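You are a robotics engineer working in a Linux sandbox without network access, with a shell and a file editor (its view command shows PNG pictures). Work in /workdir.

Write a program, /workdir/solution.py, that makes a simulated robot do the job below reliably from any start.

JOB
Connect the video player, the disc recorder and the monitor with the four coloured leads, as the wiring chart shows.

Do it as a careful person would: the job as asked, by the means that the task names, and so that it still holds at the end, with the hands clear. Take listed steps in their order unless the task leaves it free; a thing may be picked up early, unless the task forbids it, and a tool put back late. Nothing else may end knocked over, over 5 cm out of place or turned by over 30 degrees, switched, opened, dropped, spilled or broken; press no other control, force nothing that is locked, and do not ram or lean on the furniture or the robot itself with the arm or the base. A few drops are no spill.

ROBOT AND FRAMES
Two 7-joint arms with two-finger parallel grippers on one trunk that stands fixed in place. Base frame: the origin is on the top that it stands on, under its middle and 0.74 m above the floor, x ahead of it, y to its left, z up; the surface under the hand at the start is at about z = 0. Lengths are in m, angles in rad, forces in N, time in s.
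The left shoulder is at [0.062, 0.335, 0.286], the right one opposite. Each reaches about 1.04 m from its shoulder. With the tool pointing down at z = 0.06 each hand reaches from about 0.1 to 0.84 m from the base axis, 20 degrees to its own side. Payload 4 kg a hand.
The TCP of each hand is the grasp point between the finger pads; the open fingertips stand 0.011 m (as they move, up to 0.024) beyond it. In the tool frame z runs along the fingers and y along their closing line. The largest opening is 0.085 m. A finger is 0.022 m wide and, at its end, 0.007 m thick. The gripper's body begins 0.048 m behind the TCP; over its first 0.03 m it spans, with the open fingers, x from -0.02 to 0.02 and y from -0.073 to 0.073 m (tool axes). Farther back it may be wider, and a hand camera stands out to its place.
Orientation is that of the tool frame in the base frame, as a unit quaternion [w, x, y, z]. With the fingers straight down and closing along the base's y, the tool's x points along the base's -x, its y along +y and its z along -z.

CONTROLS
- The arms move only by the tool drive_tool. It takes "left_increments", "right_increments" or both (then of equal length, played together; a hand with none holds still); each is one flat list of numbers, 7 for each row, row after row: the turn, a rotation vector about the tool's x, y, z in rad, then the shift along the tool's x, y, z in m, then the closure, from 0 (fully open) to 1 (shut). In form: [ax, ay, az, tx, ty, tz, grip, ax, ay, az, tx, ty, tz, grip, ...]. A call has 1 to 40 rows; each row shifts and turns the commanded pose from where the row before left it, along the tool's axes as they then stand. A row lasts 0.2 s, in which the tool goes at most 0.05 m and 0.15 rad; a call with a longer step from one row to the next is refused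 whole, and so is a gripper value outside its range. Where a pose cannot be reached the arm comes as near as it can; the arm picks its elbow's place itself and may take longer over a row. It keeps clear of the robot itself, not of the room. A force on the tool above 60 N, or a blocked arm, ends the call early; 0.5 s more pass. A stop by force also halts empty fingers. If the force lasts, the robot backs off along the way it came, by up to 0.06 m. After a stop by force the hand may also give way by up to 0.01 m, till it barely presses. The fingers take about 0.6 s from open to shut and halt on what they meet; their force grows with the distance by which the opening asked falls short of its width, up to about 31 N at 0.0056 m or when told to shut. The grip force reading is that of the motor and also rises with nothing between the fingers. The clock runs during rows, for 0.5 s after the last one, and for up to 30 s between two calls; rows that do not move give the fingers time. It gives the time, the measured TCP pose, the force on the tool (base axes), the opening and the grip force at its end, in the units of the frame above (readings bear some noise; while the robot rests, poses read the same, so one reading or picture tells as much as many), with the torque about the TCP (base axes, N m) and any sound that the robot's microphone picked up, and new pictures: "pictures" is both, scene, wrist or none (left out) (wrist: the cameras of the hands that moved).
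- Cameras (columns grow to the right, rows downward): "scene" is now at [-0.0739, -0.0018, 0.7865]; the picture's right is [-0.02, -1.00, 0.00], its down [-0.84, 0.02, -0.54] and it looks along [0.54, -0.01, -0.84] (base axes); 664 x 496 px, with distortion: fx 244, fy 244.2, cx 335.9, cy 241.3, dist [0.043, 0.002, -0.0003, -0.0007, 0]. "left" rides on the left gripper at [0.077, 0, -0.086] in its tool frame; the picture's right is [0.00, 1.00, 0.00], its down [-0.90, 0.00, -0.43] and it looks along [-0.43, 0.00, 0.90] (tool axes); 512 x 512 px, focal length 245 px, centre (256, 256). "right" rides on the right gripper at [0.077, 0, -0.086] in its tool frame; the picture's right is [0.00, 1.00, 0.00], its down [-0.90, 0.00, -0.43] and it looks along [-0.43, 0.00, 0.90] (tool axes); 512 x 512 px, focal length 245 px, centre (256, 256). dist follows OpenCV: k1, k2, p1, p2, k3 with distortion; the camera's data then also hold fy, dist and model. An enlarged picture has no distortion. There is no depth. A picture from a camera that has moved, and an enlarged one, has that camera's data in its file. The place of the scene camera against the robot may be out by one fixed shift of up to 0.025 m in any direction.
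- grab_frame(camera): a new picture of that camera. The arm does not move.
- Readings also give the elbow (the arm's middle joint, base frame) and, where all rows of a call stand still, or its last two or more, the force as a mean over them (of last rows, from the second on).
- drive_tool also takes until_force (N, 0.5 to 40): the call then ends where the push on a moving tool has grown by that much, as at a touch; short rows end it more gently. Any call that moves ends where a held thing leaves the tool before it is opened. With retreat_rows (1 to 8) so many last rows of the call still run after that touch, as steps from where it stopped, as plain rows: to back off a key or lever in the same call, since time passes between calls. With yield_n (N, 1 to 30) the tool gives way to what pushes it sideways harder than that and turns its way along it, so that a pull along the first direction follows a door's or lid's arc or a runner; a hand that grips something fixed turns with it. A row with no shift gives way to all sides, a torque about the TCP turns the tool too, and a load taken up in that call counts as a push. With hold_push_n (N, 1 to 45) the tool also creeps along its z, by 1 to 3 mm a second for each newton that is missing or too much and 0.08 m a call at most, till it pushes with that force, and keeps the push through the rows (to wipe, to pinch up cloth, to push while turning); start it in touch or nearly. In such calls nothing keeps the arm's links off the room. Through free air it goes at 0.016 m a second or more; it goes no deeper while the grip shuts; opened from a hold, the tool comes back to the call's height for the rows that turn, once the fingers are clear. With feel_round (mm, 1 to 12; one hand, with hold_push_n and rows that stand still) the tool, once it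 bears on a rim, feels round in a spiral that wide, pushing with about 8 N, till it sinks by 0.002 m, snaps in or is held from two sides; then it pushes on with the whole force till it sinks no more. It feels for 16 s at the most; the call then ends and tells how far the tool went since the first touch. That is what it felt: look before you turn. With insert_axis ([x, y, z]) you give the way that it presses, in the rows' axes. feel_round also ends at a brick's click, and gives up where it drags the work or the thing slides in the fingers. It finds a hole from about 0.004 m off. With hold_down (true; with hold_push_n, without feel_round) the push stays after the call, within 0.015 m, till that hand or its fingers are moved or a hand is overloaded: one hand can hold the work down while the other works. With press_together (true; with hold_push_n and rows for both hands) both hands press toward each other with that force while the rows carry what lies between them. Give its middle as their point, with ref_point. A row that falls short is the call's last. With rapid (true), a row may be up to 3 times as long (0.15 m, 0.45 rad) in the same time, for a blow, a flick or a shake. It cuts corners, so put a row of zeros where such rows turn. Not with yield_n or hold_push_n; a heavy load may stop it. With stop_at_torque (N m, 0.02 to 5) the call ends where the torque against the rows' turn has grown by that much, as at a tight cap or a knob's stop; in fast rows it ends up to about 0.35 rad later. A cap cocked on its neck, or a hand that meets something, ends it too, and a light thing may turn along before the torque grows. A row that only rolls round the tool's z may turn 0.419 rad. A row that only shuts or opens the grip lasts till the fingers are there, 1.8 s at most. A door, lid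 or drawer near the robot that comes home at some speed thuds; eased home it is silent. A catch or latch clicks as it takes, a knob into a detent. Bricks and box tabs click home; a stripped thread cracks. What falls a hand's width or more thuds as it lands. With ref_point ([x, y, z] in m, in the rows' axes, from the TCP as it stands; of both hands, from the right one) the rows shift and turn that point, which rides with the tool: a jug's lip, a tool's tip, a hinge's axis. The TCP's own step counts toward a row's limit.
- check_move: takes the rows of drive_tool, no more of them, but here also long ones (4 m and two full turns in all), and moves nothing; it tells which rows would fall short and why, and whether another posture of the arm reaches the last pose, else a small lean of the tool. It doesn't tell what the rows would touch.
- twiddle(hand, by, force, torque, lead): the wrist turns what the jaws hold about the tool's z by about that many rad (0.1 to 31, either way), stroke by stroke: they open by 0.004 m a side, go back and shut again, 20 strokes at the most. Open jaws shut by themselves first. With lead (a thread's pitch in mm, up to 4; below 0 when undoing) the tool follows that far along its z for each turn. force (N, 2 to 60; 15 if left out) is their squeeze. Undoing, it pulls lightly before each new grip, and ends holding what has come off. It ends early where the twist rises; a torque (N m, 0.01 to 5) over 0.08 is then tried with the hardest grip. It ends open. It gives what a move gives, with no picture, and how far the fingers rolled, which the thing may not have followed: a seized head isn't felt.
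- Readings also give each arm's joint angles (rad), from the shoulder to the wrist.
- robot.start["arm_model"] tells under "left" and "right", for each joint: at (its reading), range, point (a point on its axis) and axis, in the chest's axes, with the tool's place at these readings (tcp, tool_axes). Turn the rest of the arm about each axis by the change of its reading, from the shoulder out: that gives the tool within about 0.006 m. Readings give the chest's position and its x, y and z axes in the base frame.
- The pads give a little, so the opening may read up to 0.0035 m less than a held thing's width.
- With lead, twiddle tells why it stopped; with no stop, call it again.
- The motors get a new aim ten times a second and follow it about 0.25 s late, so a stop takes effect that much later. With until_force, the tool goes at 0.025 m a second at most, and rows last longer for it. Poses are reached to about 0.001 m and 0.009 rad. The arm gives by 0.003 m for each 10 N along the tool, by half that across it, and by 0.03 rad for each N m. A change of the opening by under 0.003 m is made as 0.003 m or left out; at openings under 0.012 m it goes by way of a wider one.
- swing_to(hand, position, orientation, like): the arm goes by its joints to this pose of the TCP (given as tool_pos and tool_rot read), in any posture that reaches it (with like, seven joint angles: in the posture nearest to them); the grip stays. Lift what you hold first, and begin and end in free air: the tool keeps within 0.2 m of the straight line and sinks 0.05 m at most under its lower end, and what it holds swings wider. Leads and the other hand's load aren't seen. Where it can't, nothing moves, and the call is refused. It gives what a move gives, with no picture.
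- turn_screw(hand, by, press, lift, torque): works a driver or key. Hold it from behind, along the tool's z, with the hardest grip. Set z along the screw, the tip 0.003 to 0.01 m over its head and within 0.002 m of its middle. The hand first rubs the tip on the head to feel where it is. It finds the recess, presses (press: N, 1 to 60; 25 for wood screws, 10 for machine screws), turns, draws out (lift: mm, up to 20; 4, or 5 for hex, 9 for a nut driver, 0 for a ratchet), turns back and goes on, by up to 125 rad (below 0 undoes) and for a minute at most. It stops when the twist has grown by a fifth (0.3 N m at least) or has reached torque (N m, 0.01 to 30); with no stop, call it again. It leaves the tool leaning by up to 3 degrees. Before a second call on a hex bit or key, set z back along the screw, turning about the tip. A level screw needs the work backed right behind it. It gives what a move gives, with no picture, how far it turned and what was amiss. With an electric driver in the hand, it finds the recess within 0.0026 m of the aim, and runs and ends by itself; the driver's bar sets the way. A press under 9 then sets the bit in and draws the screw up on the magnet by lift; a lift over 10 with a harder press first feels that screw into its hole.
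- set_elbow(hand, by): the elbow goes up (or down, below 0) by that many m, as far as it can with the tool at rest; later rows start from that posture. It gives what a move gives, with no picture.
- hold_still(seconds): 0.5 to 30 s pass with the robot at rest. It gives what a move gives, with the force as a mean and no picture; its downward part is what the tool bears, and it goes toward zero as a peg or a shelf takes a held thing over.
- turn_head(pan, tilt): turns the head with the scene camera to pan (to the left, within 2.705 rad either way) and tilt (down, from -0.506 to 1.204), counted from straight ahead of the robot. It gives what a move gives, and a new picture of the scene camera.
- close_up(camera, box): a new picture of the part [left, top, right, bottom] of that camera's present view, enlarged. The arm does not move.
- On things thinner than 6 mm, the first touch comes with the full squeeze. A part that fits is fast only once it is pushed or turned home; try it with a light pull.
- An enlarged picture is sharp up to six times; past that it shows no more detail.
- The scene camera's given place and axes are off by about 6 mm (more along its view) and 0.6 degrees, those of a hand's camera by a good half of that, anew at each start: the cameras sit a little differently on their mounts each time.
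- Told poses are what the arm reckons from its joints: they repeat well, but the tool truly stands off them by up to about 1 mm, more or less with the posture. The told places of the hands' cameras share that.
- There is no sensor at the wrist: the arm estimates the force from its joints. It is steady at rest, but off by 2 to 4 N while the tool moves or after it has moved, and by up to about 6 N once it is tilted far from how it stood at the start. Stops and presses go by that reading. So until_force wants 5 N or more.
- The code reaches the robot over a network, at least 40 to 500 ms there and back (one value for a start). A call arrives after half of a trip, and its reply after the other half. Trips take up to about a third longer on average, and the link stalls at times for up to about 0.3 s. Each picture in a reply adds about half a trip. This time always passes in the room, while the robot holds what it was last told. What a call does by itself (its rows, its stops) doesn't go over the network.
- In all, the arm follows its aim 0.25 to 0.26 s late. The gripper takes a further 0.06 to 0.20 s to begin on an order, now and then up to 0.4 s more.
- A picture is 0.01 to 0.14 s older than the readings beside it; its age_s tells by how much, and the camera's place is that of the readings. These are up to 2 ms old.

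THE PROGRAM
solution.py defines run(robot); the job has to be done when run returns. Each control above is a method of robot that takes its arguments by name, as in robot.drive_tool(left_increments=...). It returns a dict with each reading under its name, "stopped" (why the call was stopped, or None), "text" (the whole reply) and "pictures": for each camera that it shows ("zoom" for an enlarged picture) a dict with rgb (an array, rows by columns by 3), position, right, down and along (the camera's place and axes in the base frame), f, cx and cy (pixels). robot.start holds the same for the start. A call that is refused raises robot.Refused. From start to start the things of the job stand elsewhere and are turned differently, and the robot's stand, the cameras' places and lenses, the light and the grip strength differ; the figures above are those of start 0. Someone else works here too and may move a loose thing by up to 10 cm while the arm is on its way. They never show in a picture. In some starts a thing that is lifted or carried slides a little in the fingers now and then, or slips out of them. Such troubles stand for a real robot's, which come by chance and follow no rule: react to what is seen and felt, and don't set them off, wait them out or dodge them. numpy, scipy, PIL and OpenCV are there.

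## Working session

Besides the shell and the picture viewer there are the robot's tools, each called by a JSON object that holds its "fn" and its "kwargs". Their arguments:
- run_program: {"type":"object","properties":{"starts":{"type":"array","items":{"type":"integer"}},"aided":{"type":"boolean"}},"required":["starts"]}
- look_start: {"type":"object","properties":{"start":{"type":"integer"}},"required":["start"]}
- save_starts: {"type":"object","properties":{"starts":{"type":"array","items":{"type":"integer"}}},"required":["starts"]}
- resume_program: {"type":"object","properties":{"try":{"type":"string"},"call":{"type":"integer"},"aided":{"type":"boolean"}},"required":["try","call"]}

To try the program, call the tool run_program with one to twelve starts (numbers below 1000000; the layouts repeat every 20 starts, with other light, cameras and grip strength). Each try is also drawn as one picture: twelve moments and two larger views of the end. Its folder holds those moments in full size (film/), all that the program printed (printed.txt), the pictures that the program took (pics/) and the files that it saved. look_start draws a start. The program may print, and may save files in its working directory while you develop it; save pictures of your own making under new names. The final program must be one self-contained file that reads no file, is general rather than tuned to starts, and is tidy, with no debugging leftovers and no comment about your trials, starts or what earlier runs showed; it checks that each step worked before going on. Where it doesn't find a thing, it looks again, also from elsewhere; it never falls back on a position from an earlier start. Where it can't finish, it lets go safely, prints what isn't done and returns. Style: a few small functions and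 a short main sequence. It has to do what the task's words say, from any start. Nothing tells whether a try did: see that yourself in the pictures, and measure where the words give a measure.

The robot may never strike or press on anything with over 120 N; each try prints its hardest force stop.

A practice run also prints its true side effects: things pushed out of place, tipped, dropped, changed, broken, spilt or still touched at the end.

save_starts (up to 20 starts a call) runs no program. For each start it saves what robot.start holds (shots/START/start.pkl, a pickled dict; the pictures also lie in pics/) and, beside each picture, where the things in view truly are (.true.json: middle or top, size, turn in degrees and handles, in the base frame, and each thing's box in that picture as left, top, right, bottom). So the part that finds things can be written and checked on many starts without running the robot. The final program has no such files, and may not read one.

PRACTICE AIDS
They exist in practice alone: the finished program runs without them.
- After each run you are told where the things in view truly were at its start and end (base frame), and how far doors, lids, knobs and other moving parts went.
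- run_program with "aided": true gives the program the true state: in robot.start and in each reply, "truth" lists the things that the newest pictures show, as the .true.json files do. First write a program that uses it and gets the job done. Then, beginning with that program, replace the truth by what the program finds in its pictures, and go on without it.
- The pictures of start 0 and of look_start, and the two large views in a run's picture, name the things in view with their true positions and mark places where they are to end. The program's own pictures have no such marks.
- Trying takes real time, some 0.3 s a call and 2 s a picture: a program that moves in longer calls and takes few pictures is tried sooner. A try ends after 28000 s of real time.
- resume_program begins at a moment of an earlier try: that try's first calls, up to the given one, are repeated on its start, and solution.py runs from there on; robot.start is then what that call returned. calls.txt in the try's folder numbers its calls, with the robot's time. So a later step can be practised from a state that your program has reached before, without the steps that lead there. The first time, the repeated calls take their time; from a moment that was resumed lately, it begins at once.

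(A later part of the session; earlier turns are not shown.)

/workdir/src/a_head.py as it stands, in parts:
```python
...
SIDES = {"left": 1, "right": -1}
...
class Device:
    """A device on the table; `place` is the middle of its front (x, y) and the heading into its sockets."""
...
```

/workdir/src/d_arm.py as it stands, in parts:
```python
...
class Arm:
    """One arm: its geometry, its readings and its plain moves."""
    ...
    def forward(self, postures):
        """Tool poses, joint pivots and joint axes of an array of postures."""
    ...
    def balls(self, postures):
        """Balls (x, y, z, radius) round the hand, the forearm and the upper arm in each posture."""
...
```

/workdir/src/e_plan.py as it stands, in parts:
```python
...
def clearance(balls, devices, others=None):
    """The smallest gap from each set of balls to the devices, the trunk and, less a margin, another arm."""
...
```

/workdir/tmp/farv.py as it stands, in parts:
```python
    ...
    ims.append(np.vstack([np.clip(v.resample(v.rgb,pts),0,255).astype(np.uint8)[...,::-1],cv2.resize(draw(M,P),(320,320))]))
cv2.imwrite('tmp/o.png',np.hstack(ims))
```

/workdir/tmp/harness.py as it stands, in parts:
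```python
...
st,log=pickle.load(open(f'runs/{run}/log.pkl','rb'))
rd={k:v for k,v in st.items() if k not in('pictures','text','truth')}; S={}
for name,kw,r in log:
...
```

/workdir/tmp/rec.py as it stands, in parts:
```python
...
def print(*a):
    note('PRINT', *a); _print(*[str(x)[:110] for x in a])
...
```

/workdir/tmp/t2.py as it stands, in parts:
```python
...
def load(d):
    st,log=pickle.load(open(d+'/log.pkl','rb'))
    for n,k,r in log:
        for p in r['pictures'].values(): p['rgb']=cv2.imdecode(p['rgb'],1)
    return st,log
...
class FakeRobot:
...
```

View /workdir/runs/027_start29/film.png

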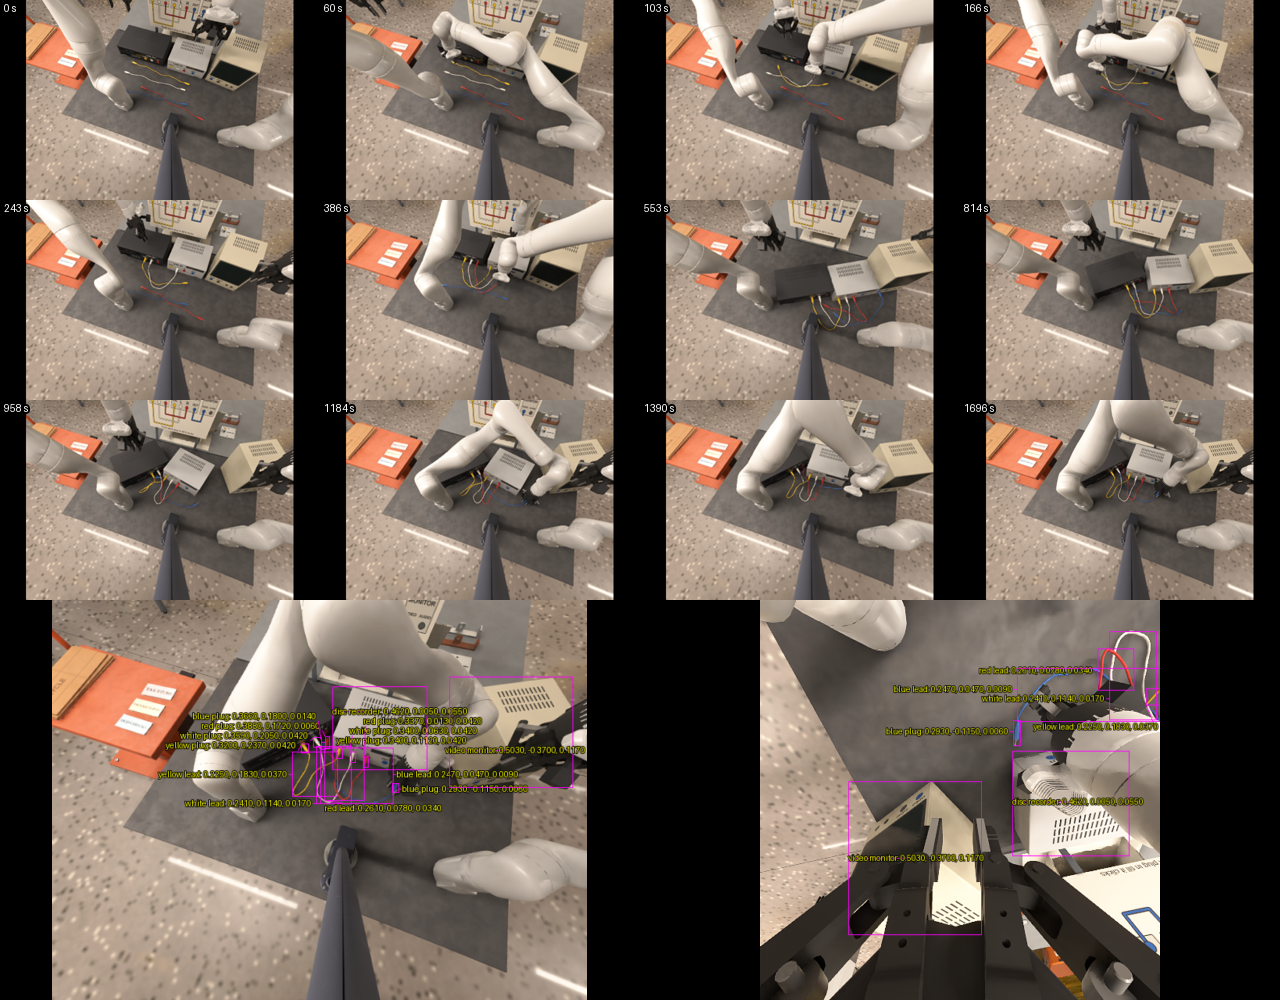

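```bash
cd /workdir; cat > tmp/calls.py <<'E'
import sys,pickle
import numpy as np
np.set_printoptions(linewidth=200,suppress=True,precision=3)
d,a,b=sys.argv[1],int(sys.argv[2]),int(sys.argv[3])
st,log=pickle.load(open(f'runs/{d}/log.pkl','rb'))
for name,kw,r in log:
    if name!='note' and a<=r['n']<=b:
        if r['pictures']: print(r['n'],name,kw.get('camera')); continue
        h='left' if ('left_increments' in kw or kw.get('hand')=='left') else 'right'
        print(r['n'],name[:5],h[0],r['time_s'],np.array(r[h+'_tool_pos']),r[h+'_contact_force'],r[h+'_width'],r.get('heard') or '',str(r['stopped'] or '')[:60])
E
cat > tmp/pics.py <<'E'
"""pics.py RUN n n n ... : tile the pictures of these calls"""
import sys,pickle,cv2
import numpy as np
d=sys.argv[1]; ns=[int(x) for x in sys.argv[2:]]
st,log=pickle.load(open(f'runs/{d}/log.pkl','rb')); ims=[]
for n in ns:
    for name,kw,r in log:
        if name!='note' and r['n']==n and r['pictures']:
            im=cv2.resize(cv2.imdecode(list(r['pictures'].values())[0]['rgb'],1)[...,::-1],(480,480)).copy()
            cv2.putText(im,f"{n} {kw.get('camera')}",(5,470),0,0.7,(0,255,0),2); ims.append(im)
k=min(3,len(ims)) if len(ims)!=4 else 2
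while len(ims)%k: ims.append(ims[0]*0)
cv2.imwrite('tmp/o.png',np.vstack([np.hstack(ims[i:i+k]) for i in range(0,len(ims),k)]))
E
python tmp/calls.py 027_start25 160 238 | cut -c1-130
```

```text
160 grab_frame left
161 grab_frame right
162 swing l 304.0 [ 0.218 -0.113  0.107] [0.4, 0.5, 0.3] 0.022  
163 close_up left
164 drive l 306.0 [ 0.218 -0.115  0.048] [0.9, 1.7, -1.2] 0.022  
165 drive l 307.2 [ 0.218 -0.115  0.028] [0.1, -0.6, -0.4] 0.022  
166 drive l 308.3 [ 0.218 -0.115  0.028] [0.0, -0.7, -0.2] 0.012  
167 close_up left
168 drive l 310.0 [ 0.218 -0.115  0.107] [0.0, 1.8, -0.4] 0.012  
169 swing r 313.2 [ 0.248 -0.58   0.434] [-0.6, -0.7, 1.6] 0.022  
170 swing l 317.2 [ 0.396 -0.262  0.113] [-0.8, 0.7, -1.3] 0.012  
171 close_up left
172 swing r 321.4 [ 0.534 -0.269  0.308] [-1.7, -0.3, -0.4] 0.022  
173 drive r 322.8 [ 0.534 -0.268  0.263] [-0.6, -0.8, 0.7] 0.0  
174 drive r 325.4 [ 0.533 -0.268  0.258] [-6.8, -2.3, 25.3] 0.0  
175 drive l 327.0 [ 0.425 -0.262  0.063] [-1.2, 0.7, 0.4] 0.012  
176 close_up left
177 drive l 327.9 [ 0.433 -0.263  0.063] [0.9, 0.0, -0.5] 0.012  
178 drive l 332.4 [ 0.458 -0.263  0.06 ] [0.2, -0.1, -0.4] 0.012 snap stopped in row 10 (left hand): it sank and bears again, or i
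179 close_up left
180 drive l 333.5 [ 0.458 -0.263  0.061] [1.2, 0.3, -0.6] 0.0216  
181 drive l 334.9 [ 0.439 -0.253  0.136] [-1.6, -1.3, -0.4] 0.0216  
182 drive r 336.0 [ 0.534 -0.268  0.304] [-0.5, -0.8, 1.0] 0.022  
183 swing l 338.8 [0.292 0.011 0.306] [1.3, -0.8, -0.2] 0.0216  
184 swing l 340.9 [0.254 0.27  0.342] [0.6, 1.2, -0.7] 0.0216  
185 swing r 343.8 [ 0.254 -0.269  0.343] [-1.1, -0.7, 1.1] 0.022  
186 grab_frame left
187 grab_frame right
188 swing l 349.3 [0.248 0.58  0.434] [0.1, -0.4, -0.7] 0.0216  
189 swing r 353.1 [0.308 0.259 0.107] [-0.7, -0.6, 1.9] 0.022  
190 close_up right
191 drive r 355.0 [0.307 0.259 0.047] [0.1, 0.3, 2.2] 0.022  
192 drive r 356.1 [0.307 0.258 0.027] [-0.3, 0.9, 1.1] 0.022  
193 drive r 357.3 [0.307 0.258 0.027] [0.1, 0.8, 1.8] 0.0116  
194 close_up right
195 drive r 358.8 [0.307 0.259 0.108] [-0.3, 0.0, 1.0] 0.0116  
196 swing r 360.9 [0.377 0.23  0.113] [-1.4, 0.0, 0.9] 0.0116  
197 close_up right
198 swing l 367.5 [0.582 0.239 0.172] [0.0, 2.0, 0.4] 0.0216  
199 drive l 369.0 [0.583 0.239 0.129] [0.0, 1.0, 1.2] 0.0  
200 drive l 371.6 [0.583 0.239 0.123] [-8.2, 2.4, 24.6] 0.0  
201 drive r 373.1 [0.407 0.231 0.062] [-1.8, 0.1, 1.3] 0.0116  
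202 close_up right
203 drive r 374.1 [0.409 0.231 0.063] [-0.7, 0.4, 0.3] 0.0116  
204 drive r 378.0 [0.429 0.233 0.064] [-0.5, -0.3, -1.0] 0.0116 snap stopped in row 10 (right hand): it sank and bears again, or 
205 close_up right
206 drive r 379.3 [0.429 0.233 0.064] [-0.8, -0.5, 0.5] 0.022  
207 drive r 380.7 [0.416 0.234 0.142] [0.2, -0.9, -0.3] 0.022  
208 drive l 381.9 [0.583 0.239 0.169] [1.2, 0.2, -1.3] 0.022  
209 swing r 384.7 [ 0.262 -0.001  0.329] [-0.2, 0.0, -1.0] 0.022  
210 swing r 387.0 [ 0.255 -0.269  0.342] [0.5, 1.1, 1.6] 0.022  
211 swing l 390.6 [0.255 0.269 0.342] [1.3, -0.2, 1.0] 0.022  
212 grab_frame left
213 grab_frame right
214 swing r 402.2 [0.238 0.062 0.107] [-0.8, 0.1, 1.0] 0.022  
215 close_up right
216 drive r 404.0 [0.235 0.061 0.046] [-0.6, -0.6, 0.7] 0.022  
217 drive r 405.2 [0.237 0.062 0.026] [-1.9, 0.4, 1.1] 0.022  
218 drive r 406.2 [0.237 0.062 0.027] [-1.8, 0.9, 0.9] 0.012  
219 close_up right
220 drive r 407.7 [0.237 0.062 0.107] [-1.2, -0.5, -0.1] 0.012  
221 swing r 410.5 [ 0.403 -0.14   0.112] [-1.1, 0.6, 0.6] 0.012  
222 close_up right
223 swing l 416.6 [ 0.535 -0.125  0.185] [0.0, 0.3, -1.5] 0.022  
224 drive l 417.9 [ 0.535 -0.125  0.142] [0.7, -0.3, -1.5] 0.0  
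225 drive l 420.5 [ 0.536 -0.125  0.136] [-9.2, 8.3, 25.0] 0.0  
226 drive r 422.1 [ 0.433 -0.139  0.062] [-1.7, -0.2, 0.9] 0.012  
227 close_up right
228 drive r 423.1 [ 0.435 -0.14   0.063] [-1.7, 0.1, 1.2] 0.012  
229 drive r 427.7 [ 0.46  -0.14   0.064] [-1.5, 0.6, 0.9] 0.012 snap stopped in row 10 (right hand): it sank and bears again, or 
230 close_up right
231 drive r 428.8 [ 0.46  -0.14   0.064] [-0.9, 0.3, 1.4] 0.0216  
232 drive r 430.2 [ 0.458 -0.151  0.143] [0.0, 0.2, 0.8] 0.0216  
233 drive l 431.3 [ 0.535 -0.125  0.177] [-0.7, 0.5, -0.1] 0.022  
234 swing r 436.4 [ 0.31  -0.713  0.278] [-1.2, -0.4, 0.5] 0.0216  
235 swing r 442.7 [ 0.255 -0.269  0.343] [-0.5, 0.0, 0.3] 0.0216  
236 swing l 446.9 [0.255 0.269 0.343] [-0.5, 0.3, -0.4] 0.022  
237 grab_frame left
238 grab_frame right
```

```bash
cd /workdir; python tmp/pics.py 027_start25 161 187 213 238 && echo ok
```

```text
ok
```

View /workdir/tmp/o.png

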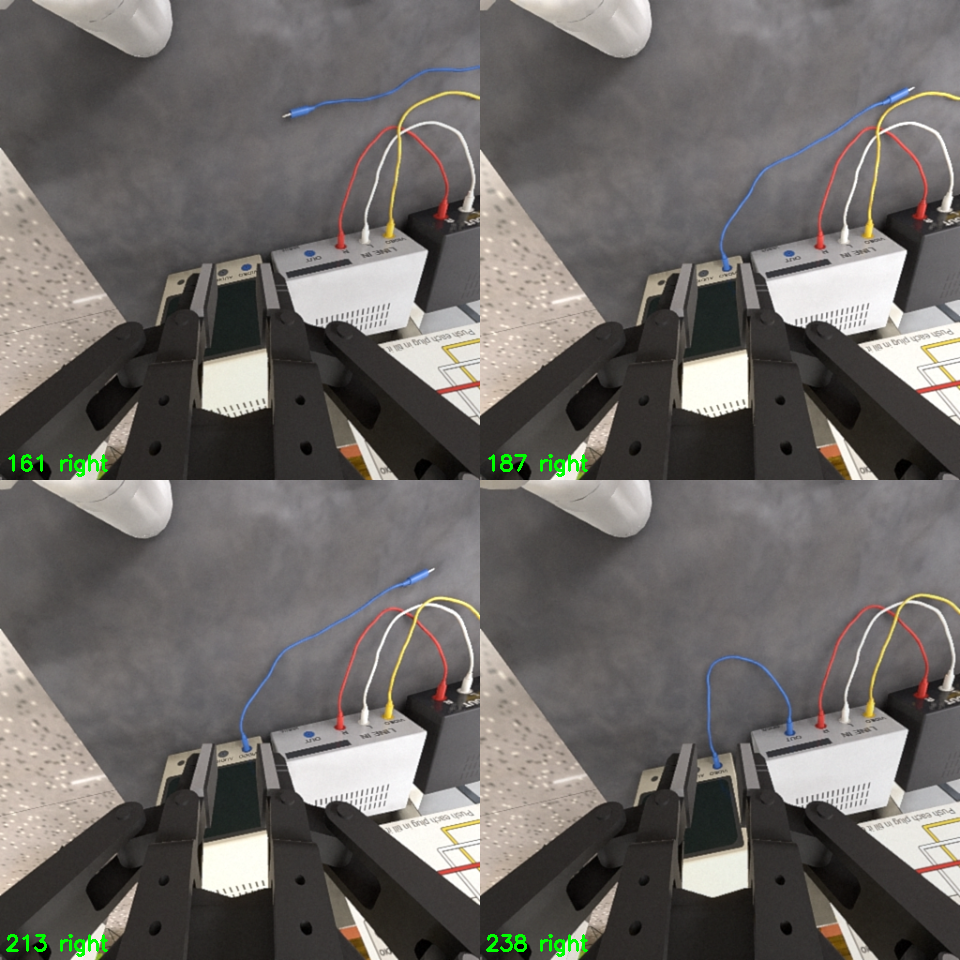

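```bash
cd /workdir; cat > tmp/swings.py <<'E'
import sys,glob
args=sys.argv[1:]
exec(open('tmp/t2.py').read().split("if __name__")[0])
np.set_printoptions(linewidth=200,suppress=True,precision=2)
rows=[]
for d in sorted(sum([glob.glob(f'runs/{a}*') for a in args],[])):
    st,log=pickle.load(open(d+'/log.pkl','rb')); rd=dict(st); rb=FakeRobot(st); arms={h:Arm(rb,h,rd) for h in SIDES}; devs={}
    for name,kw,r in log:
        if name=='note':
            a=kw['args']
            if a[0]=='survey': devs={k:Device(k,v) for k,v in a[4].items()}
            continue
        if name=='swing_to':
            arm=arms[kw['hand']]; q0=arm.joints; q1=np.array(r[arm.name+'_joint angles'])
            way=q0+np.linspace(0,1,30)[:,None]*(q1-q0); P=arm.forward(way)[0].p
            u=P[-1]-P[0]; s=np.clip((P-P[0])@u/max(u@u,1e-9),0,1); dev=np.linalg.norm(P-P[0]-s[:,None]*u,axis=1).max()
            sink=min(P[0,2],P[-1,2])-P[:,2].min()
            room=clearance(arm.balls(way),devs).min() if devs else 1
            rows.append((d[5:],r['n'],np.abs(q1-q0).max(),r['time_s']-rd['time_s'],dev,sink,room,np.abs(q1-np.array(kw['like'])).max(),np.linalg.norm(np.diff(P,axis=0),axis=1).sum(),bool(r['stopped'])))
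        rd.update({k:v for k,v in r.items() if k!='pictures'})
pickle.dump(rows,open('tmp/swings.pkl','wb'))
A=np.array([x[2:] for x in rows],float); print(len(A))
for x in rows:
    if (x[0],x[1]) in (('027_start25',234),('027_start25',235),('027_start25',214),('027_start29',237)) or x[4]>0.17 or x[5]>0.04 or x[7]>0.3: print(x[0],x[1],np.array(x[2:],float))
E
python tmp/swings.py 027 019 | head -70
```

```text
1509
019_start33 23 [2.07 7.3  0.36 0.   0.02 0.01 1.06 0.  ]
019_start33 247 [2.49 8.   0.29 0.   0.01 0.01 0.97 0.  ]
019_start33 283 [1.9  6.   0.23 0.   0.02 0.03 1.12 0.  ]
019_start33 284 [1.74 5.8  0.2  0.   0.06 0.01 0.82 0.  ]
019_start35 8 [3.01 9.5  0.32 0.   1.   0.02 0.67 0.  ]
019_start35 131 [2.35 9.6  0.38 0.   0.06 0.03 1.13 0.  ]
019_start35 160 [2.46 8.3  0.37 0.   0.05 0.01 1.14 0.  ]
019_start35 170 [2.59 8.9  0.32 0.   0.05 0.02 1.03 0.  ]
019_start35 199 [ 2.2  12.8   0.33  0.    0.05  0.04  0.93  0.  ]
027_start20 319 [ 2.66 11.2   0.3   0.    0.06  0.03  0.76  0.  ]
027_start20 321 [2.46 8.1  0.33 0.   0.06 0.02 0.83 0.  ]
027_start21 202 [ 2.28 12.5   0.32  0.    0.04  0.02  0.93  0.  ]
027_start21 225 [2.29 8.5  0.31 0.   0.01 0.01 0.78 0.  ]
027_start23 22 [2.46 8.4  0.28 0.   0.04 0.02 0.98 0.  ]
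027_start23 47 [ 2.22 11.3   0.32  0.    0.04  0.03  0.85  0.  ]
027_start23 101 [2.12 7.6  0.4  0.   0.04 0.01 1.16 0.  ]
027_start23 130 [ 2.56 11.8   0.45  0.    0.03  0.03  1.31  0.  ]
027_start23 150 [1.72 5.3  0.18 0.   0.04 0.07 0.78 0.  ]
027_start24 73 [2.15 8.1  0.41 0.   0.03 0.02 1.2  0.  ]
027_start25 214 [ 2.31 11.6   0.33  0.    0.05  0.04  0.94  0.  ]
027_start25 234 [ 1.41  5.1   0.19  0.   -0.02  0.05  0.75  0.  ]
027_start25 235 [1.94 6.3  0.1  0.   0.06 0.01 0.54 0.  ]
027_start29 7 [2.38 8.8  0.29 0.   1.   0.01 0.68 0.  ]
027_start29 25 [1.61 4.9  0.17 0.   0.03 0.01 0.83 0.  ]
027_start29 66 [2.59 9.   0.34 0.   0.05 0.   1.09 0.  ]
027_start29 93 [1.61 5.   0.17 0.   0.04 0.03 0.8  0.  ]
027_start29 237 [ 1.43 31.9   0.02  0.    0.06  0.01  0.21  0.  ]
027_start29 244 [1.1  4.   0.02 0.   0.04 0.68 0.21 1.  ]
027_start29 249 [ 1.78 12.    0.22  0.    0.06  0.19  0.85  0.  ]
027_start29 250 [1.23 5.   0.11 0.   0.06 0.56 0.6  1.  ]
027_start29 255 [ 2.02 15.6   0.2   0.    0.06  0.01  0.64  0.  ]
027_start29 256 [0.89 3.5  0.06 0.   0.06 0.58 0.43 1.  ]
027_start29 262 [1.7  5.3  0.19 0.   0.03 0.04 0.82 0.  ]
027_start29 386 [1.25 8.9  0.17 0.   0.05 0.01 0.62 0.  ]
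027_start29 404 [1.45 5.1  0.2  0.   0.05 0.   0.65 0.  ]
027_start29 508 [0.59 3.1  0.   0.   0.05 0.91 0.06 1.  ]
027_start30 84 [2.47 8.2  0.29 0.   0.04 0.01 0.73 0.  ]
027_start30 195 [ 2.29 11.7   0.3   0.    0.06  0.02  0.86  0.  ]
027_start30 313 [0.69 3.1  0.02 0.   0.05 0.31 0.14 1.  ]
027_start30 324 [ 1.29 10.7   0.21  0.    0.06  0.06  0.76  0.  ]
027_start30 611 [ 2.08 14.3   0.27  0.    0.06  0.01  0.79  0.  ]
027_start32 158 [1.44 7.9  0.19 0.   0.06 0.03 0.86 0.  ]
027_start32 159 [ 1.13  4.3   0.22  0.   -0.01  0.01  1.01  0.  ]
027_start32 202 [ 2.29 11.7   0.32  0.    0.06  0.01  0.91  0.  ]
027_start32 225 [2.26 8.   0.29 0.   0.02 0.   0.74 0.  ]
```

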